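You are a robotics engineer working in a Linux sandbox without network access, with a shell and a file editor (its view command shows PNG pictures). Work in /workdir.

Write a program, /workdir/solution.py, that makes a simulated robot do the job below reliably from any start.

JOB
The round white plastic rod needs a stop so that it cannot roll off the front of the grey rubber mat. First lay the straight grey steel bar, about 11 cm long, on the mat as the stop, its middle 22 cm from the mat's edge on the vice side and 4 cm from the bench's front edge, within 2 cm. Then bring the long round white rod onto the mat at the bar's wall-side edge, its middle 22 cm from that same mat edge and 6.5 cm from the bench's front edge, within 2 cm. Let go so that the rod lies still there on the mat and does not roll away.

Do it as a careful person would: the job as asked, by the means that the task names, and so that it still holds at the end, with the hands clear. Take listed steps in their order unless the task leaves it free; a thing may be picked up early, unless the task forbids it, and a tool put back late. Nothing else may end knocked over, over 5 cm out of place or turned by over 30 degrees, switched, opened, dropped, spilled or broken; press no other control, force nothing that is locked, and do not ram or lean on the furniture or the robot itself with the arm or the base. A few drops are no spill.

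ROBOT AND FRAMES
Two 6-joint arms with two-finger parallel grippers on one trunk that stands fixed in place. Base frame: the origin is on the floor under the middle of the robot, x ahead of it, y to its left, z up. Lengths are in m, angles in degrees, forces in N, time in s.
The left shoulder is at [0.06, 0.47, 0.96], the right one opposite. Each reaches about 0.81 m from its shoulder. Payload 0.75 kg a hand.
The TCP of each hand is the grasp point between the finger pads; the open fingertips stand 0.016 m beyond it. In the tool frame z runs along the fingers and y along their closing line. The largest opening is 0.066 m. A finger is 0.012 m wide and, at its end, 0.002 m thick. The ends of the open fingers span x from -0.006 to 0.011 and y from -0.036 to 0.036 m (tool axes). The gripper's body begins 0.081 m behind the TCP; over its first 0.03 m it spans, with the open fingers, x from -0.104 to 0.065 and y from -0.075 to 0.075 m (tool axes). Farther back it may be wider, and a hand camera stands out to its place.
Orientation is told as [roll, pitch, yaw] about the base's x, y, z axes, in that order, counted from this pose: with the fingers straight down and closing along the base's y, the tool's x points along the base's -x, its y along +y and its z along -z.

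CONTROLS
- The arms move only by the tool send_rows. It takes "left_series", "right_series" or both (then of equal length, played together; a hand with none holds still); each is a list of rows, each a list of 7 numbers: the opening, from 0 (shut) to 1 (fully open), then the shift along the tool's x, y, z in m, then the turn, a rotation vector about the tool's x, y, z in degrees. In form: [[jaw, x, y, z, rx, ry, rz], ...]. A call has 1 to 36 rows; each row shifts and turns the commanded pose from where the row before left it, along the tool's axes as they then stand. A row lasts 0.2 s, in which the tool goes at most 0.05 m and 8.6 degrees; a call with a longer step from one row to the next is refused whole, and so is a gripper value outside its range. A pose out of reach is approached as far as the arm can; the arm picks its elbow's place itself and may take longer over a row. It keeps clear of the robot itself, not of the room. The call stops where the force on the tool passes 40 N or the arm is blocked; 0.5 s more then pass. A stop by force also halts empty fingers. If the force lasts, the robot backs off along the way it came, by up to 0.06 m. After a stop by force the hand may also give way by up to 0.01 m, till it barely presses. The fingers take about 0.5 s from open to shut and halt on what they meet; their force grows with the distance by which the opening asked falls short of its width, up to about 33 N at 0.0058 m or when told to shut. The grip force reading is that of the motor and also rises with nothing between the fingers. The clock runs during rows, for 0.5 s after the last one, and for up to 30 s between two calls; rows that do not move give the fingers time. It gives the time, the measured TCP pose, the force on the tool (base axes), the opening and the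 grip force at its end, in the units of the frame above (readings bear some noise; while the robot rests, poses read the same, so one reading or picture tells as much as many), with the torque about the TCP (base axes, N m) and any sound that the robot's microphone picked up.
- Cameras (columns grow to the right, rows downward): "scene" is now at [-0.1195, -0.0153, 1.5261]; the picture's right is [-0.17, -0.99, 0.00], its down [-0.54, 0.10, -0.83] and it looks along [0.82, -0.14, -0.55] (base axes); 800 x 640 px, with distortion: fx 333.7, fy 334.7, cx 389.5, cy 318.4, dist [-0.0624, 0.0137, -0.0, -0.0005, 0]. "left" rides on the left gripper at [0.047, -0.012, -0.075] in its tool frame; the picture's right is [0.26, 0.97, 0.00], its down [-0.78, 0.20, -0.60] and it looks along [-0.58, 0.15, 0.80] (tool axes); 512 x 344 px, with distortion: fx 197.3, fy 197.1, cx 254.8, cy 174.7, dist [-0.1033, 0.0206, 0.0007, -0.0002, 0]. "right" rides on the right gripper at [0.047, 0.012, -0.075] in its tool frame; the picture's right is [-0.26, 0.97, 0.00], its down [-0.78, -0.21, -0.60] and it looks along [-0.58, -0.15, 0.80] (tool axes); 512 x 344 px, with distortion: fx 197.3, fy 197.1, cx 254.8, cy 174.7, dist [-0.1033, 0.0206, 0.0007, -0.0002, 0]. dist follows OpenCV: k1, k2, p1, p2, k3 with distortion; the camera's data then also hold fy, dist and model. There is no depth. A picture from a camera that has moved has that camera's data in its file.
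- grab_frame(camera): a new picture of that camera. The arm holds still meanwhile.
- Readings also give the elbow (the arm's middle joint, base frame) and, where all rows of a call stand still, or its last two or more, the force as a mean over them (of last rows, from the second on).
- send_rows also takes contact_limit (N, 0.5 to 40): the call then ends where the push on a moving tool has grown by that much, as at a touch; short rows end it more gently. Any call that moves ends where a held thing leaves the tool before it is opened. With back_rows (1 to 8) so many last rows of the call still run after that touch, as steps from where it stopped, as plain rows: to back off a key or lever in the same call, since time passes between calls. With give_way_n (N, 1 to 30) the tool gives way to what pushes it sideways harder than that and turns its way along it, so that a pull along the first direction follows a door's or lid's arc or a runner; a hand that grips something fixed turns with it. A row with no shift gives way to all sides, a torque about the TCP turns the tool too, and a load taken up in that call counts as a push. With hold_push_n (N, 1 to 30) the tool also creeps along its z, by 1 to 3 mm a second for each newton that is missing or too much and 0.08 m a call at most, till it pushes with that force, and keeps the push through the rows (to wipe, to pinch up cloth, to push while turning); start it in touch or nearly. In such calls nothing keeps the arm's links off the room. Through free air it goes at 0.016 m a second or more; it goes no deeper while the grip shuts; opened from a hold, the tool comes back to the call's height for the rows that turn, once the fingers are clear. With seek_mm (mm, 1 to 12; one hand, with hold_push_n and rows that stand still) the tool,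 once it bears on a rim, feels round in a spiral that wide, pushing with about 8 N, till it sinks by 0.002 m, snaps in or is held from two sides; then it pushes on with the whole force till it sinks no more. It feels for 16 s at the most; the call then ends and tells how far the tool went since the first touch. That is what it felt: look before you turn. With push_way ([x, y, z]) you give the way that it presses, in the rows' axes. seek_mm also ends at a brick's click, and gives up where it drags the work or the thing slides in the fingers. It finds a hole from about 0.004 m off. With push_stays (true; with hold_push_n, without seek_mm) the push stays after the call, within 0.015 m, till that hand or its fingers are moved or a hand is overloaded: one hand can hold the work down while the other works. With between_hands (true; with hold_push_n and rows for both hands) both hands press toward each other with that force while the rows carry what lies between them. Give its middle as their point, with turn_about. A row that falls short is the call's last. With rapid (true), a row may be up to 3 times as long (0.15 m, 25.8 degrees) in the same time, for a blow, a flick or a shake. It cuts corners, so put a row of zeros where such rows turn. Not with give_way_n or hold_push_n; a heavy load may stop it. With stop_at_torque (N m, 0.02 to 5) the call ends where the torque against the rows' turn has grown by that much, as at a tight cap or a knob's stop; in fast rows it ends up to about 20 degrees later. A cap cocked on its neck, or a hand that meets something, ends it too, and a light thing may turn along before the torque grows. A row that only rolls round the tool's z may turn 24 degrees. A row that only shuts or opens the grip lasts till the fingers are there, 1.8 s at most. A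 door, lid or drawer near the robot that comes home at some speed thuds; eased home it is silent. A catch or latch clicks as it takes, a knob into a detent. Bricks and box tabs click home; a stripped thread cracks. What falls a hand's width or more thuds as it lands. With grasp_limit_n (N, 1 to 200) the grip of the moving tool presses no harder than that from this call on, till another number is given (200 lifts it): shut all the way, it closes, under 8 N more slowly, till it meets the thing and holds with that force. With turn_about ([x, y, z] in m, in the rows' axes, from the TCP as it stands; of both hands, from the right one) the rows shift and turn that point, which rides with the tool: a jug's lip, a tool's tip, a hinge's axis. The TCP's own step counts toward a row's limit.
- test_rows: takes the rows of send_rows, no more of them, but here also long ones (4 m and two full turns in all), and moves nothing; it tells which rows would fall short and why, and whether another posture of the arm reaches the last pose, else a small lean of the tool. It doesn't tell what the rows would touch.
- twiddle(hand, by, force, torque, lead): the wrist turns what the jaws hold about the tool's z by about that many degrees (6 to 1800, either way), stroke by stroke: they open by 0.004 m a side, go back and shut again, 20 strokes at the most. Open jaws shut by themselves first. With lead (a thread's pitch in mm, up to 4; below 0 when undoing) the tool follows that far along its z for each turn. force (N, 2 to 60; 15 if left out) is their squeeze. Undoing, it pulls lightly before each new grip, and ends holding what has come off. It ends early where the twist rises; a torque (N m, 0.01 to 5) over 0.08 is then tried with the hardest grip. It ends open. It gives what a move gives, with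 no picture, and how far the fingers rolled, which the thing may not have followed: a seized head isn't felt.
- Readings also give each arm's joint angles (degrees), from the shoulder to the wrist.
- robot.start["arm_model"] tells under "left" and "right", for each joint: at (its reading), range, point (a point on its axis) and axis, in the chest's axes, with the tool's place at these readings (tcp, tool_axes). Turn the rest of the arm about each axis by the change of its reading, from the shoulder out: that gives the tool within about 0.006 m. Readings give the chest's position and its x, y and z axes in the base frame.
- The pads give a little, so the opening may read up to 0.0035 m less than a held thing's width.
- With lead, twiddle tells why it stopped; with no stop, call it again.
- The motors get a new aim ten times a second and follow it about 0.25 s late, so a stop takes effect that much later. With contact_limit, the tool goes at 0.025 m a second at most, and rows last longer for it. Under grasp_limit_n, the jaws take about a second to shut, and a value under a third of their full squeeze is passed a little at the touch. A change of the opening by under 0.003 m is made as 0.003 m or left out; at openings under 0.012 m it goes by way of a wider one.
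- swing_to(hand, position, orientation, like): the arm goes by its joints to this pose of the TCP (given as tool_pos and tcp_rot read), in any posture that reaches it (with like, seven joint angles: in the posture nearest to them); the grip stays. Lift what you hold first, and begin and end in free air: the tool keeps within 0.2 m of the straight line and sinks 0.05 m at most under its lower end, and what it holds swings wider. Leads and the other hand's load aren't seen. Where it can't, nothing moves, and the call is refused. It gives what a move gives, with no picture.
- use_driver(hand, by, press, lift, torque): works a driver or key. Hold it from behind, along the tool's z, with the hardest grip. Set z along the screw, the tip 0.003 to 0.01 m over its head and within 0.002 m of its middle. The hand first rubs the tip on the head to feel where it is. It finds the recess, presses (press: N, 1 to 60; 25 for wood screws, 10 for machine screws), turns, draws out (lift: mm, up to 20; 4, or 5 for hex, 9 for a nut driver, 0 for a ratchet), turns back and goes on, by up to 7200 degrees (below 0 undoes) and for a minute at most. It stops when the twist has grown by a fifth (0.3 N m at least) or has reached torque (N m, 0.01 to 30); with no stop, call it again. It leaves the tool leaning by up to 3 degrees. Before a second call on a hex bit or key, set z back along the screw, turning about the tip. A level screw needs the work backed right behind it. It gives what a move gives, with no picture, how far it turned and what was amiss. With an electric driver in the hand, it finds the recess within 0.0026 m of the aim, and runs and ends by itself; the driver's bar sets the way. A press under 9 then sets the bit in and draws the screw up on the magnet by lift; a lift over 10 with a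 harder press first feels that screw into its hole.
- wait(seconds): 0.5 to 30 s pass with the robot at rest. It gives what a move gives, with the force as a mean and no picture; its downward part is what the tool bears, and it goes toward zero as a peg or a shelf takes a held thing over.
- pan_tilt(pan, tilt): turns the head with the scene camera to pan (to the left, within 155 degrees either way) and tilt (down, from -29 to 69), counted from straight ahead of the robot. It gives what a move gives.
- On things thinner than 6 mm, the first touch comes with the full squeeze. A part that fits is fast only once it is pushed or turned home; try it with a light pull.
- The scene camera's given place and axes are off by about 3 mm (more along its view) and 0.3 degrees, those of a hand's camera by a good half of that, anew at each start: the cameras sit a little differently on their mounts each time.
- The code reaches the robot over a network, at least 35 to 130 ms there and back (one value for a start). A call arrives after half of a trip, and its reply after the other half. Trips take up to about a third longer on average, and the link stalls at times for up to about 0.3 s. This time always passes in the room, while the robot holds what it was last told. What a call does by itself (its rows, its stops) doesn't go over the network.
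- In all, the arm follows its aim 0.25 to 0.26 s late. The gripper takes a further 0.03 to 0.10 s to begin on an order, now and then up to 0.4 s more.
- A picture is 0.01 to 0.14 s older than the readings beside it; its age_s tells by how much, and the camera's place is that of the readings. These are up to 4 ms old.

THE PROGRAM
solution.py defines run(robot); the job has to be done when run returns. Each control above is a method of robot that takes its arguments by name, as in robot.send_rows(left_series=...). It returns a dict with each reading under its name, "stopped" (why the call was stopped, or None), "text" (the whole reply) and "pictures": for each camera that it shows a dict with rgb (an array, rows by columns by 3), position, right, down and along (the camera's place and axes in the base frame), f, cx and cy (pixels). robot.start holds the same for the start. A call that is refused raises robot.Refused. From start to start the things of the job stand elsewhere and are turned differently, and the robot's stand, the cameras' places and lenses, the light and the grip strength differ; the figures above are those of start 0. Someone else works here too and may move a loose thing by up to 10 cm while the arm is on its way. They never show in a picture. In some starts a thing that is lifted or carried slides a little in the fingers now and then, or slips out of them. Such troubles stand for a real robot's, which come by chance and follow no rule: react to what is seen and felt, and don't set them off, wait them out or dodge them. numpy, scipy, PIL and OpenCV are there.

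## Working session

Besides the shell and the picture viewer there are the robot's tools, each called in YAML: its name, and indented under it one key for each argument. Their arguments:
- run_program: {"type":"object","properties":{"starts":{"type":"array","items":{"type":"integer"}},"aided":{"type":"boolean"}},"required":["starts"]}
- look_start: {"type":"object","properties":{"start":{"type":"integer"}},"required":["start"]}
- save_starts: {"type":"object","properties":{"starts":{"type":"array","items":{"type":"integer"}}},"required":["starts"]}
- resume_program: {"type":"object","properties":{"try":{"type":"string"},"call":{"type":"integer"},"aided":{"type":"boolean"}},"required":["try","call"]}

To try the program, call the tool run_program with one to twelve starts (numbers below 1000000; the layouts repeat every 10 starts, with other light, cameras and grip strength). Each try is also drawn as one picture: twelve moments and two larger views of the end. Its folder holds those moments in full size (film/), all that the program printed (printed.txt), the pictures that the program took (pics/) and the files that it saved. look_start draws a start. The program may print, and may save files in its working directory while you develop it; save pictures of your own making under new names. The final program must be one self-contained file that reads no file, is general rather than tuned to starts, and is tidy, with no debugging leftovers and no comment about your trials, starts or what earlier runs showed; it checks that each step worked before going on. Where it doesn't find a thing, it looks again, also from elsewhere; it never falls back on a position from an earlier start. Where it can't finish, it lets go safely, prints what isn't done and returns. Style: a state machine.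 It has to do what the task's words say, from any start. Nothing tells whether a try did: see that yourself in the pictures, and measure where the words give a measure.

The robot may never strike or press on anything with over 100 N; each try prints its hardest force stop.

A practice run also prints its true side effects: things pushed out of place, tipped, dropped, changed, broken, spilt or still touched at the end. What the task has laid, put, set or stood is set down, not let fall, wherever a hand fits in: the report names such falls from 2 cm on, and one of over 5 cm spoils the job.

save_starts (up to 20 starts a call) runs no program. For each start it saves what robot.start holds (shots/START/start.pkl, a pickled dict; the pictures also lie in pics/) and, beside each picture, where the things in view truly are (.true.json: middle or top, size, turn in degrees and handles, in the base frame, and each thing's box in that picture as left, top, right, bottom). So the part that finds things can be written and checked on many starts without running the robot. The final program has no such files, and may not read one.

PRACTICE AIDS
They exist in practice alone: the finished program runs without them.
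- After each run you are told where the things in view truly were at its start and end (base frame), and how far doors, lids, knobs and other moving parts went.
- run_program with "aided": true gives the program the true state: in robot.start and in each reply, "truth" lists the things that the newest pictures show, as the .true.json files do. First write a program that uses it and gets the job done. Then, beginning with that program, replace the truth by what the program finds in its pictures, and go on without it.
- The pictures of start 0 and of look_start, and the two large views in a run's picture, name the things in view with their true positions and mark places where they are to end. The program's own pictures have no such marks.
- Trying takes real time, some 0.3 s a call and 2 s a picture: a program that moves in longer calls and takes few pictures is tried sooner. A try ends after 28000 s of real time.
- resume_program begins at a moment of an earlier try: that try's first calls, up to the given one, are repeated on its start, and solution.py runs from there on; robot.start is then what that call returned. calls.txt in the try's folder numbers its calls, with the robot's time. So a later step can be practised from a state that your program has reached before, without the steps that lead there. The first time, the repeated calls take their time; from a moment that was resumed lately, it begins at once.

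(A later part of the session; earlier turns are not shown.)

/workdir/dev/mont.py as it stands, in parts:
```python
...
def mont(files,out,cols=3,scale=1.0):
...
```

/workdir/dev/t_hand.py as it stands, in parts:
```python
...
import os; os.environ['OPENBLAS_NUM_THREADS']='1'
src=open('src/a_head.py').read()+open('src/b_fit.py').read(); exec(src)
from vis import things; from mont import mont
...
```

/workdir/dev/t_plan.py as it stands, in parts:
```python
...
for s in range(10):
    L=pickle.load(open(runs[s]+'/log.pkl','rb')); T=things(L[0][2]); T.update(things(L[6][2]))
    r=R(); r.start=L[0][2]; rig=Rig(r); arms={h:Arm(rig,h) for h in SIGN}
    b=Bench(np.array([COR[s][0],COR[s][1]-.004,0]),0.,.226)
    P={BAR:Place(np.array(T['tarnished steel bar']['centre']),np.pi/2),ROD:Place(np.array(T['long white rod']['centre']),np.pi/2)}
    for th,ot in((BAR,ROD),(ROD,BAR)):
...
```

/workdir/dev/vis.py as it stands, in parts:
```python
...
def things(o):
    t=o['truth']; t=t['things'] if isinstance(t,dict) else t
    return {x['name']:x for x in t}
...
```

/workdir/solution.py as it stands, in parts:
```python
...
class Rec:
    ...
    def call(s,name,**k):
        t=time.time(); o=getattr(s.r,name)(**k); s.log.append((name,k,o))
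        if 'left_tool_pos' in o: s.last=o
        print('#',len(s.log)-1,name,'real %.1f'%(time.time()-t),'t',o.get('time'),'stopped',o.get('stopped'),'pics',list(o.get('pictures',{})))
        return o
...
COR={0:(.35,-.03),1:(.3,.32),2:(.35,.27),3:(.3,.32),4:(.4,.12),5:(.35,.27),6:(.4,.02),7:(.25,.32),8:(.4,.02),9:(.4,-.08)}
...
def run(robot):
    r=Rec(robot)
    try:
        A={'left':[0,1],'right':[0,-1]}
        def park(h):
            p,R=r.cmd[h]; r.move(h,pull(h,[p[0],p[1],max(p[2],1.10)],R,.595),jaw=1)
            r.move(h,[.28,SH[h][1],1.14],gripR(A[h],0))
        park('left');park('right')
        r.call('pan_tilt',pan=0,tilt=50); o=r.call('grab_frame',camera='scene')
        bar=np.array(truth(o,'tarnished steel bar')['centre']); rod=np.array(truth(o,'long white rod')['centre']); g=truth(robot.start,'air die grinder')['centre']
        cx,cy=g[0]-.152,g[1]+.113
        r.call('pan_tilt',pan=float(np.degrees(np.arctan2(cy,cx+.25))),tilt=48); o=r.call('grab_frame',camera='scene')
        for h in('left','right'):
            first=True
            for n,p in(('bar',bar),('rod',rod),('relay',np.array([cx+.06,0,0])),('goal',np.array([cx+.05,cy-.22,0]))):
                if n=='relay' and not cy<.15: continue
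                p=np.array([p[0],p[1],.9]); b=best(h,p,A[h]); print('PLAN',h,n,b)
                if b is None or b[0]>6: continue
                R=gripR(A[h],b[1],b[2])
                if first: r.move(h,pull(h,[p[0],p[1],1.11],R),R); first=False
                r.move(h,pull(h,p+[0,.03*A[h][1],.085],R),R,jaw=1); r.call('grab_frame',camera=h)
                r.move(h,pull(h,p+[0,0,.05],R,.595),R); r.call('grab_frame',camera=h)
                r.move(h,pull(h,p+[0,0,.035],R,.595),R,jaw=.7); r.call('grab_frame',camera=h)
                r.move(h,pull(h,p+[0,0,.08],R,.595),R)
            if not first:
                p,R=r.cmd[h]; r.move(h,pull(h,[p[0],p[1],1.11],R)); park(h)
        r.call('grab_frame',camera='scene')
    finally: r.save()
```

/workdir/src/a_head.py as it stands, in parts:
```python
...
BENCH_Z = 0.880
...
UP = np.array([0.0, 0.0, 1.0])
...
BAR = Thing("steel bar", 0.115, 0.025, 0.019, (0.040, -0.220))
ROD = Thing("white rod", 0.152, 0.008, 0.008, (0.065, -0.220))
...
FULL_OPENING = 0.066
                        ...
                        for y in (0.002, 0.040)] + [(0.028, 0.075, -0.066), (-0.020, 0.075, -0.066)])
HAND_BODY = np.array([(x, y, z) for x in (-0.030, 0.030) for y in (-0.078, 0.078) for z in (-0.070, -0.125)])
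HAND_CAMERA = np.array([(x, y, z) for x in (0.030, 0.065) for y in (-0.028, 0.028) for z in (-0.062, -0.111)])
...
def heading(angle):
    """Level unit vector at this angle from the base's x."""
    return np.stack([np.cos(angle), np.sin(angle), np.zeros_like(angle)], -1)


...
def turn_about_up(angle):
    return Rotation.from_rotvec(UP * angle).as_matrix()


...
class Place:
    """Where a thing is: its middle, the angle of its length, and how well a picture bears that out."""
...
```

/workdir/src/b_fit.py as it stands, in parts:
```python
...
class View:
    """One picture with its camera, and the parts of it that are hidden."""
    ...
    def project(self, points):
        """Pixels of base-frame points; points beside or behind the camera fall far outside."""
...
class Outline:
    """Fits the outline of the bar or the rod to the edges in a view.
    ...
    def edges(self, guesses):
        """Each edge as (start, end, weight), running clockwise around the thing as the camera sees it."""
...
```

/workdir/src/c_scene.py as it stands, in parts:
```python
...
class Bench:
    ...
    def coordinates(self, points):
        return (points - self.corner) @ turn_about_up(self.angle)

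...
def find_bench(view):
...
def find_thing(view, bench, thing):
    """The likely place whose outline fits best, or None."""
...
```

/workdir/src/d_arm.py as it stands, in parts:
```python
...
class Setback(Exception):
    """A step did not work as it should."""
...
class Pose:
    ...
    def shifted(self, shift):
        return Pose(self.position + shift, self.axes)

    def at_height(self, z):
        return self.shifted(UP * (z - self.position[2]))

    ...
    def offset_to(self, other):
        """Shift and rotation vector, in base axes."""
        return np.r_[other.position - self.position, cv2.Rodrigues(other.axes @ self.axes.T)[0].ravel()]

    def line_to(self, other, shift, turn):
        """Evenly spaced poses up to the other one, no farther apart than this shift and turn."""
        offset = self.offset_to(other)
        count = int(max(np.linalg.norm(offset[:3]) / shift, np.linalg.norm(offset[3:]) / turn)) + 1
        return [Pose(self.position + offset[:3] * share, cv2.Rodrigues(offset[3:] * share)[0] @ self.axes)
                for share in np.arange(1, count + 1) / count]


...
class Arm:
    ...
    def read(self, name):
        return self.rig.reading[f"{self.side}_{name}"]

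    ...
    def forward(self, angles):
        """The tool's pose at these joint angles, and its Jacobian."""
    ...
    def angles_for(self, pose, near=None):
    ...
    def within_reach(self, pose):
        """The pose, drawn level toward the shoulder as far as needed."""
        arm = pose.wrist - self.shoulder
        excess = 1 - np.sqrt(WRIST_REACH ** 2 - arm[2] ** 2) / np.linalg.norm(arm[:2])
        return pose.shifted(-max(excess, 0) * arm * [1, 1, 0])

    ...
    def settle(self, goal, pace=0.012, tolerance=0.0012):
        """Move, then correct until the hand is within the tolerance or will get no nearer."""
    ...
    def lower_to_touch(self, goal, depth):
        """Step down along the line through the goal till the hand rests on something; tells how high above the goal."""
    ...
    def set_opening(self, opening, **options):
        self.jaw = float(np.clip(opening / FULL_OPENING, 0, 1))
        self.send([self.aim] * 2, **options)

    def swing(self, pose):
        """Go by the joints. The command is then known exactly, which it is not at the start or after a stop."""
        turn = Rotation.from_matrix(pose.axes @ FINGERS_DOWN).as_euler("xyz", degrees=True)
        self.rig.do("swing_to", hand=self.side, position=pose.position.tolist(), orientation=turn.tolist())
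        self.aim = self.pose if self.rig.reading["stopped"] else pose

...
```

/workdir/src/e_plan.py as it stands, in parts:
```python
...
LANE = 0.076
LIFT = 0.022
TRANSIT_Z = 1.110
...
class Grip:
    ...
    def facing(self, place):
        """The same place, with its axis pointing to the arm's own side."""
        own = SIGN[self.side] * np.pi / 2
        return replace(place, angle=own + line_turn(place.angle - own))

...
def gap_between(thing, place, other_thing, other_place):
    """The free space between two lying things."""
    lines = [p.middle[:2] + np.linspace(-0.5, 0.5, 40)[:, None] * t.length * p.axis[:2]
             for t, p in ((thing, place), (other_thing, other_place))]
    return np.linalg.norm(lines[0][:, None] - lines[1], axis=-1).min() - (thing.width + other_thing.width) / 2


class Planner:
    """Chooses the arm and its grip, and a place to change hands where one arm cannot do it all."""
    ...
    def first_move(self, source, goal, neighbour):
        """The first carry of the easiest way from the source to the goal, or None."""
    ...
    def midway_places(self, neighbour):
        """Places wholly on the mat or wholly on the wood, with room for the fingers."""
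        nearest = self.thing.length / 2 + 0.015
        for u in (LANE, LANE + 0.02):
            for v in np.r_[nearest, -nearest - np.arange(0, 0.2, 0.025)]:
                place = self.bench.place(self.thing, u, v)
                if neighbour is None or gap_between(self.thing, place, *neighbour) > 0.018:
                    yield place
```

```bash
cd /workdir && python - <<'E'
s=open('src/a_head.py').read()
s=s.replace("for y in (-0.078, 0.078) for z in (-0.070, -0.125)","for y in (-0.075, 0.075) for z in (-0.079, -0.125)")
open('src/a_head.py','w').write(s)
s=open('src/e_plan.py').read()
s=s.replace("for u in (LANE, LANE + 0.02):","for u in self.thing.goal[0] + np.arange(0, 0.06, 0.018):")
open('src/e_plan.py','w').write(s)
E
python dev/t_plan.py | grep -v '^[12357]'
cat > src/f_job.py <<'E'


# ---------------------------------------------------------------- the job

class State(Enum):
    STOW = auto()
    SURVEY = auto()
    PLAN = auto()
    APPROACH = auto()
    GRASP = auto()
    CARRY = auto()
    LINE_UP = auto()
    SET_DOWN = auto()
    RELEASE = auto()
    RECOVER = auto()
    GIVE_UP = auto()
    DONE = auto()


class Job:
    """Each state is a method that returns the next state. A Setback leads to RECOVER and a fresh survey."""
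    MOST_MOVES = 12
    ROD_OFFSET = 0.029

    def __init__(self, robot):
        self.rig = Rig(robot)
        self.arms = {side: Arm(self.rig, side) for side in SIGN}
        self.arms_out = set(SIGN)
        self.bench = None
        self.places = {}
        self.moves_begun = 0
        self.thing = self.move = self.arm = None
        self.grasp_pose = self.put_pose = None

    def run(self):
        state = State.STOW
        while state is not State.DONE:
            try:
                state = getattr(self, state.name.lower())()
            except Setback as setback:
                print(f"{state.name}: {setback}")
                state = State.RECOVER if state not in (State.RECOVER, State.STOW) else State.DONE

    def stow(self):
        for side in sorted(self.arms_out):
            arm = self.arms[side]
            if arm.pose.position[2] < TRANSIT_Z - 0.02:
                arm.move(arm.pose.at_height(TRANSIT_Z))
            park = Pose(arm.shoulder + (0.22, 0.0, 0.18), turn_about_up(-SIGN[side] * np.pi / 2) @ FINGERS_DOWN)
            arm.jaw = 1.0
            arm.move(park, pace=0.04)
            arm.swing(park)
        self.arms_out.clear()
        return State.SURVEY

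    def look_at(self, point):
        sight = point - (-0.25, 0.0, 1.50)
        self.rig.do("pan_tilt", pan=float(np.degrees(np.arctan2(sight[1], sight[0]))), tilt=48.0)
        return self.rig.view("scene")

    def survey(self):
        if self.bench is None:
            self.bench = find_bench(self.look_at(np.array([0.35, 0.0, BENCH_Z])))
        view = self.look_at(self.bench.corner)
        self.bench = find_bench(view) or self.bench
        self.places = {thing: find_thing(view, self.bench, thing) for thing in (BAR, ROD)}
        return State.PLAN

    def is_placed(self, thing):
        place, goal = self.places[thing], self.bench.place(thing, *thing.goal)
        return np.linalg.norm(place.middle - goal.middle) < 0.018

    def plan(self):
        if self.places[BAR] is None or self.places[ROD] is None:
            return State.GIVE_UP
        todo = [thing for thing in (BAR, ROD) if not self.is_placed(thing)]
        if not todo:
            return State.DONE
        self.thing = todo[0]
        other = ROD if self.thing is BAR else BAR
        self.neighbour = other, self.places[other]
        self.goal = self.bench.place(self.thing, *self.thing.goal)
        self.move = Planner(self.bench, self.arms, self.thing).first_move(self.places[self.thing], self.goal, self.neighbour)
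        self.moves_begun += 1
        if self.move is None or self.moves_begun > self.MOST_MOVES:
            return State.GIVE_UP
        self.arm = self.arms[self.move.pick.side]
        self.arms_out.add(self.arm.side)
        return State.APPROACH

    def sight(self, thing, expected, along, across, turn):
        """Where the hand's camera sees a thing, in the terms of that arm's readings."""
        place = Outline(self.arm.view(), thing, expected, SWAYING).fit(along, across, turn)
        if place.score < 0.3:
            raise Setback(f"the hand's camera does not find the {thing.name}")
        return replace(place, middle=np.r_[place.middle[:2], expected.middle[2]])

    def approach(self):
        arm, thing, grip, source = self.arm, self.thing, self.move.pick, self.move.source
        pose = grip.pose(thing, source)
        arm.move(pose.at_height(TRANSIT_Z), pace=0.04)
        arm.move(pose.shifted(0.085 * UP + 0.015 * source.axis))
        seen = self.sight(thing, source, 0.05, 0.03, 0.15)
        for _ in range(4):
            arm.settle(grip.pose(thing, seen).shifted(0.035 * UP), tolerance=0.003)
            before, seen = seen, self.sight(thing, seen, 0.03, 0.012, 0.08)
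            shift = seen.middle - source.middle
            if abs(shift @ source.axis) > 0.025 or abs(shift @ source.across) > 0.015:
                raise Setback(f"the {thing.name} is no longer where it was")
            if _ and np.linalg.norm((seen.middle - before.middle) @ seen.across) < 0.0015:
                self.grasp_pose = grip.pose(thing, seen)
                return State.GRASP
        raise Setback(f"the {thing.name} does not lie still")

    def check_hold(self):
        if not -0.0045 < self.arm.opening - self.thing.width < 0.003:
            raise Setback(f"the {self.thing.name} is not in the fingers")

    def grasp(self):
        arm, thing = self.arm, self.thing
        room = np.clip((gap_between(thing, self.move.source, *self.neighbour) - 0.004) / 2, 0.004, 0.008)
        arm.set_opening(thing.width + 2 * room)
        arm.settle(self.grasp_pose.shifted(0.008 * UP))
        if arm.lower_to_touch(self.grasp_pose, 0.012) > 0.010:
            raise Setback(f"a finger rests on the {thing.name}")
        arm.set_opening(0.0)
        self.check_hold()
        return State.CARRY

    def carry(self):
        arm, thing, move = self.arm, self.thing, self.move
        held, planned = arm.pose, move.pick.pose(thing, move.source)
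        twist = planned.offset_to(self.grasp_pose)[5]
        self.put_pose = move.put.pose(thing, replace(move.target, angle=move.target.angle + twist))
        self.put_pose = self.put_pose.shifted(held.position - planned.position)
        z = max(held.position[2] + LIFT, self.put_pose.position[2] + LIFT - 0.008)
        inward = heading(self.bench.angle)
        lane = self.put_pose.shifted(inward * (LANE - ROD.goal[0]) * (thing is ROD)).at_height(z)
        entry = Pose(held.position + inward * ((lane.position - held.position) @ inward), held.axes).at_height(z)
        arm.settle(held.at_height(z), tolerance=0.004)
        self.check_hold()
        for pose in [entry] + entry.line_to(lane, 0.09, 0.5):
            arm.move(pose, pace=0.012)
            self.check_hold()
        return State.LINE_UP

    def line_up(self):
        arm, thing, move = self.arm, self.thing, self.move
        if thing is ROD and np.allclose(move.target.middle, self.goal.middle):
            shift = self.put_pose.position - move.put.pose(thing, move.target).position
            bar = move.put.facing(self.places[BAR])
            bar = replace(bar, middle=bar.middle + shift)
            for _ in range(2):
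                bar = self.sight(BAR, bar, 0.012, 0.012, 0.1)
                back = bar.across * np.sign(bar.across @ heading(self.bench.angle))
                rod = move.target.middle + shift
                rod = rod + back * (self.ROD_OFFSET - (rod - bar.middle) @ back)
                self.put_pose = move.put.pose(ROD, Place(rod, bar.angle))
                arm.settle(self.put_pose.shifted(0.014 * UP))
        return State.SET_DOWN

    def set_down(self):
        arm = self.arm
        arm.settle(self.put_pose.shifted(0.008 * UP))
        self.check_hold()
        if arm.lower_to_touch(self.put_pose, 0.012) > 0.010:
            raise Setback(f"the {self.thing.name} does not come down to the surface")
        return State.RELEASE

    def release(self):
        arm, thing = self.arm, self.thing
        arm.set_opening(thing.width + (0.006 if thing is ROD else 0.012))
        arm.move(arm.pose.shifted(0.03 * UP), pace=0.006)
        arm.set_opening(FULL_OPENING)
        arm.view()
        arm.move(arm.pose.shifted(0.05 * UP))
        arm.view()
        return State.STOW

    def recover(self):
        arm = self.arm
        arm.view()
        arm.set_opening(max(arm.opening + 0.008, self.thing.width + 0.008))
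        arm.move(arm.pose.shifted(0.04 * UP), pace=0.01)
        return State.STOW

    def give_up(self):
        print("Not done")
        return State.DONE


def run(robot):
    Job(robot).run()
E
cat > dev/harness.py <<'E'


# ======== development harness (not in the final program)
import pickle as _pickle, traceback as _tb
_LOG = []
_EV = []
class _Spy:
    def __init__(s, robot):
        s._r = robot; s.start = robot.start; s.Refused = robot.Refused; _LOG.append(('start', {}, robot.start))
    def __getattr__(s, n):
        def f(**k):
            o = getattr(s._r, n)(**k); _LOG.append((n, k, o)); return o
        return f
def _ev(kind, **k): _EV.append(dict(kind=kind, i=len(_LOG) - 1, **k))
def _pl(p): return None if p is None else (np.array(p.middle), float(p.angle), float(p.score))
_vinit = View.__init__
def _vi(s, picture): _vinit(s, picture); s.index = len(_LOG) - 1
View.__init__ = _vi
_fit = Outline.fit
def _f(s, *a, **k):
    p = _fit(s, *a, **k)
    _ev('fit', view=s.view.index, thing=s.thing.name, guess=s.guess, place=_pl(p), expected=_pl(s.expected),
        px=[s.view.project(np.linspace(e[0][0], e[1][0], 12)) for e in s.edges(s.guess[None])], clear=np.packbits(s.view.clear > 0))
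    return p
Outline.fit = _f
_move = Arm.move
def _m(s, goal, *a, **k):
    q0 = s.angles_for(s.pose); l0 = s.angles_for(s.aim) - q0; p0 = s.pose.position
    try: _move(s, goal, *a, **k)
    finally:
        q1 = s.angles_for(s.pose); g = s.within_reach(goal)
        _ev('move', side=s.side, q0=q0, l0=l0, q1=q1, l1=s.angles_for(s.aim) - q1, qt=s.angles_for(g), p0=p0, p1=s.pose.position,
            err=g.offset_to(s.pose), J=s.forward(q1)[1], free=k.get('free', True), learned=s.learned.copy(), jaw=s.jaw, w=s.opening, F=s.read('contact_force'))
Arm.move = _m
def _wrap(name):
    fn = getattr(Job, name)
    def g(s):
        _ev('state', name=name)
        r = fn(s)
        if name == 'survey' and s.bench is not None:
            _ev('survey', corner=s.bench.corner, angle=s.bench.angle, vice=s.bench.vice, places={t.name: _pl(p) for t, p in s.places.items()})
        if name == 'plan' and r is State.APPROACH:
            m = s.move; _ev('plan', text='%s %s lean %.0f tilt %.0f %.0f to %s' % (s.thing.name, m.pick.side, *np.degrees([m.pick.lean, m.pick.tilt, m.put.tilt]), s.bench.coordinates(m.target.middle)[:2].round(3)))
        return r
    setattr(Job, name, g)
for _s in State:
    if _s is not State.DONE: _wrap(_s.name.lower())
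_print = print
def print(*a): _ev('print', text=' '.join(map(str, a))); _print(*a)
def run(robot):
    try: Job(_Spy(robot)).run()
    finally:
        _pickle.dump(_LOG, open('log.pkl', 'wb')); _pickle.dump(_EV, open('ev.pkl', 'wb'))
E
cat > dev/build.py <<'E'
import sys,glob
s=''.join(open(f).read() for f in sorted(glob.glob('/workdir/src/*.py')))
if 'final' not in sys.argv: s+=open('/workdir/dev/harness.py').read()
for x in sys.argv[1:]:
    if x.endswith('.py'): s+=open(x).read()
compile(s,'solution.py','exec'); open('/workdir/solution.py','w').write(s); print(len(s.splitlines()),'lines')
E
cat > dev/rep.py <<'E'
"""rep.py RUN [m] : events of a run; m adds the moves; writes pics/m.png with the fits"""
import sys,pickle; sys.path.insert(0,'/workdir/dev')
import numpy as np, cv2
from vis import things; from mont import mont; from kin import COR
np.set_printoptions(precision=1,suppress=True,linewidth=220,formatter={'float':lambda x:'%5.1f'%x})
f=sys.argv[1]; L=pickle.load(open(f+'/log.pkl','rb')); E=pickle.load(open(f+'/ev.pkl','rb')); cor=np.array(COR[int(f.split('start')[1])%10])
NM={'steel bar':'tarnished steel bar','white rod':'long white rod'}
def tr(i,n):
    if 'truth' not in L[i][2]: return ''
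    t=things(L[i][2]).get(NM[n])
    return ' TRUE %s z%.1f %.1f'%((np.array(t['centre'][:2])-cor)*1e3,t['centre'][2]*1e3,t['yaw']) if t else ''
ims={}
for i,(n,k,o) in enumerate(L):
    if n=='grab_frame' and k['camera']!='scene': ims[i]=o['pictures'][k['camera']]['rgb'].copy()
for e in E:
    k=e['kind']; i=e['i']
    if k=='state': 
        if 'm' in sys.argv: print(i,e['name'].upper())
    elif k in('print','plan'): print(i,'  >>',e['text'])
    elif k=='survey': print(i,'  survey',(e['corner'][:2]-cor)*1e3,*['| %s %s'%(n[-3:],'None' if p is None else '%s %.1f s%.2f'%((p[0][:2]-e['corner'][:2])*1e3,(np.degrees(p[1]))%180-180,p[2]))+tr(i,n) for n,p in e['places'].items()])
    elif k=='fit' and e['view'] in ims:
        p=e['place']; print(i,'  fit',e['thing'][-3:],'%.2f'%p[2],e['guess']*[1e3,1e3,57.3,1e3,57.3,57.3],'at',(p[0][:2]-cor)*1e3,'%.1f'%(np.degrees(p[1])%180-180),tr(e['view'],e['thing']))
        im=ims[e['view']]; c=np.unpackbits(e['clear'])[:im.shape[0]*im.shape[1]].reshape(im.shape[:2]); im[c==0,2]=110
        for uv in e['px']: cv2.polylines(im,[np.round(uv*16).astype(np.int32)],False,(255,0,0),1,cv2.LINE_AA,4)
    elif k=='move' and 'm' in sys.argv: print(i,'   ',e['side'][0],'free' if e['free'] else 'STEP',(e['p1']-[*cor,.88])*1e3,'err',e['err']*[1e3,1e3,1e3,57.3,57.3,57.3],'w%.1f'%(e['w']*1e3),'Fz',e['F'][2], 'q' in sys.argv and 'dq %s lag %s'%(np.degrees(e['q1']-e['q0']),np.degrees(e['l1'])*10) or '')
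for i,im in ims.items(): cv2.putText(im,str(i),(5,335),0,1,(255,255,0),2)
if ims: mont(list(ims.values()),'/workdir/pics/m.png',5,.7)
print('calls',len(L),'time',[o['time'] for n,k,o in L if 'time' in o][-1])
E
python dev/build.py
```

```text
0 bar | right c9.6 lean 32 tilt 6 0 to [ 0.04 -0.22] span 0.588 0.375 clr 0.005 0.027 1.0s
0 rod | right c3.4 lean 30 tilt 0 0 to [ 0.065 -0.22 ] span 0.577 0.400 clr 0.047 0.018 0.1s
4 bar | left c11.1 lean 22 tilt 0 0 to [ 0.04  -0.123] span 0.514 0.574 clr 0.037 0.023 | right c1.3 lean 18 tilt 0 0 to [ 0.04 -0.22] span 0.576 0.513 clr 0.026 0.034 0.9s
4 rod | left c22.2 lean 16 tilt 0 -6 to [ 0.083 -0.091] span 0.443 0.581 clr 0.043 0.011 | right c9.9 lean 28 tilt 6 0 to [ 0.065 -0.22 ] span 0.584 0.507 clr 0.002 0.018 1.1s
6 bar | left c12.1 lean 30 tilt 0 -3 to [ 0.04  -0.073] span 0.544 0.581 clr 0.023 0.028 | right c0.2 lean 8 tilt 0 0 to [ 0.04 -0.22] span 0.567 0.480 clr 0.032 0.034 0.9s
6 rod NONE 0.7s
8 bar | left c14.5 lean 26 tilt 3 -6 to [ 0.04  -0.073] span 0.482 0.585 clr 0.011 0.033 | right c0.2 lean 8 tilt 0 0 to [ 0.04 -0.22] span 0.568 0.480 clr 0.032 0.034 0.9s
8 rod NONE 0.7s
9 bar | left c20.6 lean 28 tilt -3 -3 to [0.094 0.073] span 0.579 0.590 clr 0.017 0.022 | right c7.2 lean 22 tilt 6 0 to [ 0.04 -0.22] span 0.582 0.422 clr 0.005 0.034 0.9s
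9 rod | right c3.0 lean 26 tilt 3 0 to [ 0.065 -0.22 ] span 0.577 0.440 clr 0.030 0.018 0.1s
987 lines
```

run_program:
  starts: [5]
  aided: true

```text
start 5: the program ran to its end; ended at 305 s after 214 calls; force stops 0; side effects: none; picture: runs/005_start5/film.png
truly, at the start (base frame, m): tarnished steel bar middle [0.48, 0.384, 0.889], turned -90.0 degrees; rubber bench mat top [0.425, -0.01, 0.888], turned -90.0 degrees; long white rod middle [0.369, 0.405, 0.884], turned -90.0 degrees; aluminium workpiece middle [0.33, 0.585, 1.023], turned -90.0 degrees; air hose coupler middle [0.48, 0.053, 0.908], turned -12.0 degrees; coupler locking sleeve middle [0.484, 0.074, 0.908], slid to -0.0 (shut 0.0, open 0.005); vice jaw middle [0.319, 0.588, 0.955], slid to -0.0004 (shut -0.036, open 0.07); throttle safety catch middle [0.493, 0.113, 0.948], turned to -0.0 degrees (shut 0.0, open 65.0); vice handle middle [0.224, 0.588, 0.933], turned to -39.4 degrees (shut 0.0, open 360.0); throttle lever middle [0.501, 0.151, 0.942], turned to -0.0 degrees (shut 0.0, open 10.0); air die grinder middle [0.502, 0.156, 0.912], turned -12.0 degrees; fine buffing disc middle [0.535, 0.307, 0.909], turned -12.0 degrees; grinder spindle middle [0.531, 0.286, 0.909], turned to 0.0 degrees (shut 0.0, open 360.0); lamp power switch middle [0.329, 0.15, 0.767], turned to 14.0 degrees (shut -14.0, open 14.0); vice tommy bar middle [0.222, 0.63, 0.882], slid to -0.0 (shut 0.0, open 0.132); rubber bench mat middle [0.58, -0.095, 0.884], turned -91.0 degrees
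truly, at the end (base frame, m): tarnished steel bar middle [0.391, 0.042, 0.897], turned -88.0 degrees; rubber bench mat top [0.425, -0.01, 0.888], turned -90.0 degrees; long white rod middle [0.369, 0.405, 0.884], turned -90.0 degrees; aluminium workpiece middle [0.33, 0.585, 1.023], turned -90.0 degrees; vice jaw middle [0.319, 0.588, 0.955], slid to -0.0004 (shut -0.036, open 0.07); vice handle middle [0.224, 0.588, 0.933], turned to -39.4 degrees (shut 0.0, open 360.0); vice tommy bar middle [0.222, 0.63, 0.882], slid to -0.0 (shut 0.0, open 0.132); rag can lid middle [0.65, 0.489, 1.064], turned -90.0 degrees; fine buffing disc middle [0.535, 0.307, 0.909], turned -12.0 degrees; grinder spindle middle [0.531, 0.286, 0.909], turned to 0.0 degrees (shut 0.0, open 360.0); stainless rag can middle [0.65, 0.489, 0.971], turned -90.0 degrees; air hose middle [0.636, -0.461, 0.905]; throttle lever middle [0.501, 0.151, 0.942], turned to -0.0 degrees (shut 0.0, open 10.0); chalk jar lid middle [0.643, 0.621, 0.933], turned -90.0 degrees; air die grinder middle [0.502, 0.156, 0.912], turned -12.0 degrees
truly, parts that move: coupler locking sleeve slides from 0 (shut) to 5 (open) mm: -0 at the start, -0 to -0 on the way, -0 at the end; vice jaw slides from -36 (shut) to 70 (open) mm: -0.4 at the start, -0.4 to -0.4 on the way, -0.4 at the end; throttle safety catch turns from 0 (shut) to 65 (open) degrees: -0 at the start, -0 to -0 on the way, -0 at the end; vice handle turns from 0 (shut) to 360 (open) degrees: -39.4 at the start, -39.4 to -39.4 on the way, -39.4 at the end; throttle lever turns from 0 (shut) to 10 (open) degrees: -0 at the start, -0 to -0 on the way, -0 at the end; grinder spindle turns from 0 (shut) to 360 (open) degrees: 0 at the start, 0 to 0 on the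 way, 0 at the end; lamp power switch turns from -14 (shut) to 14 (open) degrees: 14 at the start, 14 to 14 on the way, 14 at the end; vice tommy bar slides from 0 (shut) to 132 (open) mm: -0 at the start, -0 to -0 on the way, -0 at the end
CARRY: the left arm was stopped: stopped in row 3 (left hand): the held thing left the tool; the commanded pose is now the measured one
APPROACH: the hand's camera does not find the steel bar
APPROACH: the white rod is no longer where it was
APPROACH: the white rod is no longer where it was
APPROACH: the white rod is no longer where it was
APPROACH: the white rod is no longer where it was
APPROACH: the white rod is no longer where it was
APPROACH: the white rod is no longer where it was
APPROACH: the white rod is no longer where it was
APPROACH: the white rod is no longer where it was
APPROACH: the white rod is no longer where it was
Not done
```

```bash
cd /workdir && python dev/rep.py runs/005_start5 m | sed 's/ False$//' | head -135
```

```text
0 STOW
1     l free [-69.1 202.0 260.5] err [  0.8   2.0   0.6  -0.0   0.2   0.1] w66.0 Fz -6.1 
3     r free [-84.1 -310.1 234.2] err [ -2.1  -1.6   4.2   0.2  -0.2   0.0] w66.0 Fz -8.7 
4     r free [-70.3 -744.3 257.1] err [ -0.2  -4.3  -2.8   1.5   0.7  -0.2] w66.0 Fz -8.2 
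5 SURVEY
9   survey [  6.0  -4.0] | bar [130.8 119.5] -91.2 s1.53 TRUE [130.0 114.0] z889.0 -90.0 | rod [ 22.1 143.9] -90.3 s1.74 TRUE [ 19.0 135.0] z884.0 -90.0
9 PLAN
9   >> steel bar left lean 2 tilt 0 0 to [ 0.04 -0.22]
9 APPROACH
10     l free [135.3 117.4 221.3] err [ -1.5   1.7  -8.7  -0.1   1.3   0.1] w66.0 Fz -12.2 
11     l free [137.3 126.4  96.5] err [  0.2  -4.3  -4.7   0.3   0.9  -0.0] w66.0 Fz 5.9 
12   fit bar 0.73 [-13.4   6.8   1.5  -0.7   1.1  -0.1] at [129.7 102.2] -89.7  TRUE [130.0 114.0] z889.0 -90.0
13     l free [128.2 102.6  48.6] err [ -1.5   0.2  -2.6   0.2   0.2  -0.3] w66.0 Fz 6.7 
14   fit bar 0.78 [  3.3  -0.2   1.0  -2.1   0.7   0.2] at [129.9 105.4] -88.7  TRUE [130.0 114.0] z889.0 -90.0
15     l free [130.5 107.0  52.1] err [  0.6   1.3   0.9  -0.0   0.4   0.5] w66.0 Fz -8.2 
16   fit bar 0.77 [  0.0  -0.5  -0.1  -2.2   0.9   0.0] at [130.4 105.5] -88.8  TRUE [130.0 114.0] z889.0 -90.0
16 GRASP
18     l free [129.4 105.4  24.0] err [ -1.0  -0.3  -0.2  -0.1  -0.2  -0.4] w40.9 Fz 6.7 
19     l free [129.0 105.3  21.7] err [ -1.4  -0.4  -2.5  -0.1   0.2  -0.4] w40.9 Fz 0.7 
20     l free [131.0 103.5  23.6] err [  0.6  -2.2  -0.6   0.0  -0.1   0.3] w40.9 Fz -6.6 
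21     l free [130.1 104.0  24.4] err [ -0.3  -1.7   0.2  -0.0   0.1   0.3] w40.9 Fz -3.0 
22     l STEP [130.4 106.6  21.8] err [ -0.0   0.9   0.4  -0.0   0.4  -0.4] w40.9 Fz 5.6 
23     l STEP [130.2 105.9  19.7] err [ -0.2   0.2   1.3  -0.1   0.1  -0.4] w40.9 Fz 4.8 
24     l STEP [129.8 105.1  16.8] err [ -0.6  -0.6   1.4   0.1   0.0  -0.4] w41.1 Fz 9.9 
25     l STEP [130.1 105.3  16.7] err [ -0.3  -0.4   4.3   0.1  -0.1  -0.4] w41.4 Fz 16.0 
26 CARRY
27     l free [126.8 107.9  29.4] err [ -1.8   2.7  -9.0   0.2   1.2   0.4] w24.6 Fz -14.8 
28     l free [130.0 104.7  43.9] err [  1.4  -0.5   5.5   0.0  -0.7  -0.1] w0.0 Fz -0.8 
28   >> CARRY: the left arm was stopped: stopped in row 3 (left hand): the held thing left the tool; the commanded pose is now the measured one
28 RECOVER
31     l free [131.7 104.4  96.3] err [  1.5   0.0  12.4  -0.4  -1.9   0.1] w33.0 Fz -9.2 
31 STOW
32     l free [126.1 105.4 238.9] err [ -5.6   1.0   8.9  -0.2  -0.8  -0.3] w33.0 Fz -12.4 
33     l free [-70.7 201.7 261.2] err [ -0.8   1.7   1.3  -0.5  -1.3  -0.2] w66.0 Fz 8.0 
34 SURVEY
36   survey [  5.9  -4.0] | bar [130.0 122.1] -90.1 s1.52 TRUE [129.0 116.0] z889.0 -89.0 | rod [ 22.2 144.4] -90.1 s1.75 TRUE [ 19.0 135.0] z884.0 -90.0
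36 PLAN
36   >> steel bar left lean 2 tilt 0 0 to [ 0.04 -0.22]
36 APPROACH
37     l free [137.1 117.2 226.9] err [  1.2  -1.1  -3.1   0.5   1.1  -0.1] w66.0 Fz -12.2 
38     l free [137.2 126.7  97.6] err [  1.3  -6.6  -3.6   0.0   0.7  -0.6] w66.0 Fz 4.5 
39   fit bar 0.74 [-13.8   6.4   1.8  -0.5   0.8   0.0] at [129.4 104.3] -88.3  TRUE [129.0 116.0] z889.0 -89.0
40     l free [129.8 105.2  55.3] err [  0.4   0.6   4.1  -0.3  -0.7  -0.1] w66.0 Fz 5.5 
41   fit bar -0.14 [ 25.5  22.4   1.2  -1.0  -0.2  -0.4] at [106.3 129.2] -87.0  TRUE [ 64.0 126.0] z889.0 -88.0
41   >> APPROACH: the hand's camera does not find the steel bar
41 RECOVER
44     l free [128.6 103.8  88.4] err [ -1.0  -1.3  -6.5   0.2   1.1   0.1] w66.0 Fz -7.8 
44 STOW
45     l free [128.3 103.8 227.5] err [ -0.3   0.0  -2.5   0.1   0.1  -0.2] w66.0 Fz -12.1 
46     l free [-71.8 201.3 261.4] err [ -1.9   1.3   1.5   0.4   0.0   0.2] w66.0 Fz 7.4 
47 SURVEY
49   survey [  5.9  -4.0] | bar [ 65.4 131.3] -88.7 s1.42 TRUE [ 64.0 126.0] z889.0 -88.0 | rod [ 22.2 144.4] -90.2 s1.82 TRUE [ 19.0 135.0] z884.0 -90.0
49 PLAN
49   >> steel bar left lean 2 tilt 0 0 to [ 0.04 -0.22]
49 APPROACH
50     l free [ 71.1 128.3 231.2] err [ -0.2   0.8   1.2   0.0  -0.3   0.1] w66.0 Fz -8.9 
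51     l free [ 70.0 141.4  97.8] err [ -1.0  -1.1  -3.4  -0.0   0.6   0.1] w66.0 Fz 7.6 
52   fit bar 0.70 [-13.6   7.5   1.1   0.3   0.7   0.0] at [ 64.1 113.5] -87.6  TRUE [ 64.0 126.0] z889.0 -88.0
53     l free [ 62.9 113.0  51.5] err [ -1.2  -0.8   0.3   0.0  -0.1  -0.3] w66.0 Fz 4.4 
54   fit bar 0.71 [  3.3   0.2   0.9  -2.3   0.4   0.2] at [ 63.8 116.8] -86.7  TRUE [ 64.0 126.0] z889.0 -88.0
55     l free [ 63.8 117.9  50.6] err [  0.0   0.9  -0.6   0.1   0.2   0.1] w66.0 Fz 0.7 
56   fit bar 0.76 [  0.3  -0.4  -0.0  -2.6   1.2  -0.0] at [ 64.2 117.1] -86.7  TRUE [ 64.0 126.0] z889.0 -88.0
56 GRASP
58     l free [ 66.1 118.2  24.3] err [  1.9   0.9   0.1  -0.0   0.2  -0.2] w40.9 Fz 6.2 
59     l free [ 63.5 118.5  20.4] err [ -0.7   1.2  -3.8   0.1   0.4   0.5] w40.9 Fz -2.1 
60     l free [ 68.3 116.5  25.3] err [  4.1  -0.8   1.1  -0.2  -0.6   0.3] w40.9 Fz -9.1 
61     l free [ 63.7 116.8  25.1] err [ -0.5  -0.5   0.9  -0.2  -0.2  -0.0] w40.9 Fz -3.6 
62     l STEP [ 64.6 116.0  23.3] err [  0.4  -1.3   1.2  -0.1  -0.4  -0.3] w40.9 Fz 6.5 
63     l STEP [ 64.5 119.0  20.4] err [  0.3   1.7   1.3   0.1  -0.3  -0.0] w40.9 Fz 6.7 
64     l STEP [ 64.4 117.2  16.8] err [  0.2  -0.1   0.7   0.1  -0.2  -0.4] w40.9 Fz 3.1 
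65     l STEP [ 64.8 117.4  16.7] err [  0.6   0.1   3.6  -0.1  -0.2  -0.2] w41.4 Fz 8.5 
66 CARRY
67     l free [ 61.4 118.9  34.6] err [ -2.1   1.5  -4.0   0.3   1.2   0.2] w24.6 Fz -13.7 
68     l free [ 39.3 116.4  40.7] err [  0.7  -1.1   2.1   0.1   0.0  -0.5] w24.6 Fz -5.2 
69     l free [ 37.3  30.2  35.5] err [ -1.0   0.6  -3.1   0.1   0.3   0.3] w24.6 Fz -5.7 
70     l free [ 37.2 -56.9  38.0] err [ -0.7   1.4  -0.6   0.1  -0.1   0.2] w24.6 Fz -6.4 
71     l free [ 37.2 -145.2  37.8] err [ -0.4   0.9  -0.8  -0.1   0.1  -0.3] w24.6 Fz -7.0 
72     l free [ 36.5 -235.2  38.8] err [ -0.7  -1.2   0.2   0.2   0.1   0.1] w24.6 Fz -8.2 
72 LINE_UP
72 SET_DOWN
73     l free [ 36.6 -232.5  31.0] err [ -0.6   1.5  -1.6   0.0  -0.1   0.1] w24.6 Fz -3.1 
74     l free [ 39.4 -232.8  32.7] err [  2.2   1.2   0.1   0.0  -0.1   0.1] w24.6 Fz -8.1 
75     l free [ 37.3 -233.6  31.1] err [  0.1   0.4  -1.5  -0.0   0.1  -0.1] w24.6 Fz -0.6 
76     l STEP [ 36.9 -233.8  30.5] err [ -0.3   0.2   2.4   0.3  -0.1  -0.1] w24.6 Fz 1.8 
77     l STEP [ 37.0 -233.8  30.2] err [ -0.2   0.2   5.1   0.3  -0.1  -0.1] w24.6 Fz 5.2 
77 RELEASE
79     l free [ 39.5 -236.0  63.8] err [  1.4  -1.0   5.1  -0.6  -0.4  -0.1] w36.7 Fz -7.2 
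82     l free [ 40.2 -236.4 119.0] err [  0.5  -0.3   4.2  -0.2  -0.1  -0.2] w65.8 Fz -9.5 
83 STOW
84     l free [  8.2 -192.0 225.8] err [  2.5  -0.5  -4.2   0.2  -0.1   0.1] w65.8 Fz -8.8 
85     l free [-67.0 198.6 265.5] err [  2.9  -1.4   5.6   0.0  -0.8  -0.0] w65.8 Fz 7.0 
86 SURVEY
88   survey [  5.9  -4.0] | bar [ 39.7 -221.6] -88.3 s1.33 TRUE [ 41.0 -228.0] z897.0 -88.0 | rod [ 22.2 144.4] -90.2 s1.74 TRUE [ 19.0 135.0] z884.0 -90.0
88 PLAN
88   >> white rod left lean 6 tilt 0 0 to [ 0.065 -0.22 ]
88 APPROACH
89     l free [ 25.7 142.1 231.2] err [ -2.4   0.4   1.2   0.2   0.1   0.2] w65.8 Fz -8.7 
90     l free [ 27.4 158.8 103.7] err [ -0.8   2.1   2.2  -0.1  -0.4   0.0] w65.8 Fz 5.9 
91   fit rod 0.75 [-18.0   7.2   0.7   3.1   4.3   0.0] at [ 20.8 122.3] -89.5  TRUE [ 19.0 135.0] z884.0 -90.0
92     l free [ 21.7 123.0  50.0] err [  0.9  -0.7  -1.5   0.1  -0.3  -0.2] w65.8 Fz 6.9 
93   fit rod 0.62 [ -7.9   0.5   1.1  -3.1  -1.1  -0.1] at [ 20.4 114.4] -88.4  TRUE [ 19.0 135.0] z884.0 -90.0
93   >> APPROACH: the white rod is no longer where it was
93 RECOVER
96     l free [ 21.9 122.7  91.1] err [  0.4  -0.2   1.4  -0.1  -0.6  -0.0] w65.8 Fz -8.5 
96 STOW
97     l free [ 21.2 123.3 229.9] err [ -0.7   0.6  -0.1   0.0  -0.1   0.0] w65.8 Fz -10.1 
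98     l free [-69.0 199.2 262.9] err [  0.9  -0.8   3.0  -0.3  -0.5   0.1] w65.8 Fz 7.6 
99 SURVEY
101   survey [  5.9  -4.0] | bar [ 39.7 -221.7] -88.4 s1.34 TRUE [ 41.0 -228.0] z897.0 -88.0 | rod [ 22.3 144.4] -90.2 s1.74 TRUE [ 19.0 135.0] z884.0 -90.0
101 PLAN
101   >> white rod left lean 6 tilt 0 0 to [ 0.065 -0.22 ]
101 APPROACH
102     l free [ 30.1 140.1 228.0] err [  1.9  -1.6  -2.0   0.3   0.7   0.3] w65.8 Fz -7.5 
103     l free [ 26.0 155.4 102.1] err [ -2.2  -1.3   0.6  -0.1   0.1  -0.1] w65.8 Fz 6.7 
104   fit rod 0.75 [-18.5   7.6   0.7   2.7   4.0   0.0] at [ 20.5 121.9] -89.5  TRUE [ 19.0 135.0] z884.0 -90.0
105     l free [ 20.3 127.5  51.4] err [ -0.2   4.3  -0.1  -0.0   0.2  -0.2] w65.8 Fz 7.1 
106     l free [ 20.2 122.7  50.3] err [ -0.3  -0.5  -1.2   0.0  -0.2  -0.2] w65.8 Fz 5.2 
107   fit rod 0.62 [ -7.9   0.4   1.2  -3.1  -1.1  -0.0] at [ 20.2 114.0] -88.3  TRUE [ 19.0 135.0] z884.0 -90.0
107   >> APPROACH: the white rod is no longer where it was
107 RECOVER
110     l free [ 17.8 123.6  87.6] err [ -2.2   0.9  -2.4   0.2   0.3  -0.0] w65.8 Fz -9.2 
110 STOW
111     l free [ 17.1 124.2 234.0] err [ -0.7   0.6   4.0   0.2   0.0   0.2] w65.8 Fz -10.0 
112     l free [-66.6 202.3 263.5] err [  3.3   2.3   3.6  -0.2  -0.8  -0.4] w65.8 Fz 6.9 
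113 SURVEY
115   survey [  5.9  -4.0] | bar [ 39.6 -221.6] -88.4 s1.33 TRUE [ 41.0 -228.0] z897.0 -88.0 | rod [ 22.1 144.3] -90.2 s1.74 TRUE [ 19.0 135.0] z884.0 -90.0
115 PLAN
115   >> white rod left lean 6 tilt 0 0 to [ 0.065 -0.22 ]
115 APPROACH
116     l free [ 27.9 142.0 225.6] err [ -0.2   0.4  -4.4   0.3   0.7  -0.0] w65.8 Fz -7.6 
117     l free [ 22.1 154.6  97.7] err [ -6.0  -2.0  -3.8   0.0   0.6  -0.2] w65.8 Fz 6.9 
118   fit rod 0.75 [-17.8   7.4   0.8   2.9   4.1   0.0] at [ 20.6 122.5] -89.4  TRUE [ 19.0 135.0] z884.0 -90.0
119     l free [ 19.0 126.2  51.6] err [ -1.5   2.4   0.1  -0.0   0.5  -0.1] w65.8 Fz 7.3 
120   fit rod 0.63 [ -5.4   0.2   0.9  -1.7   0.2   0.0] at [ 20.4 117.0] -88.5  TRUE [ 19.0 135.0] z884.0 -90.0
121     l free [ 19.9 117.3  50.5] err [ -0.5  -1.1  -1.0  -0.2   0.3  -0.1] w65.8 Fz 0.1 
```

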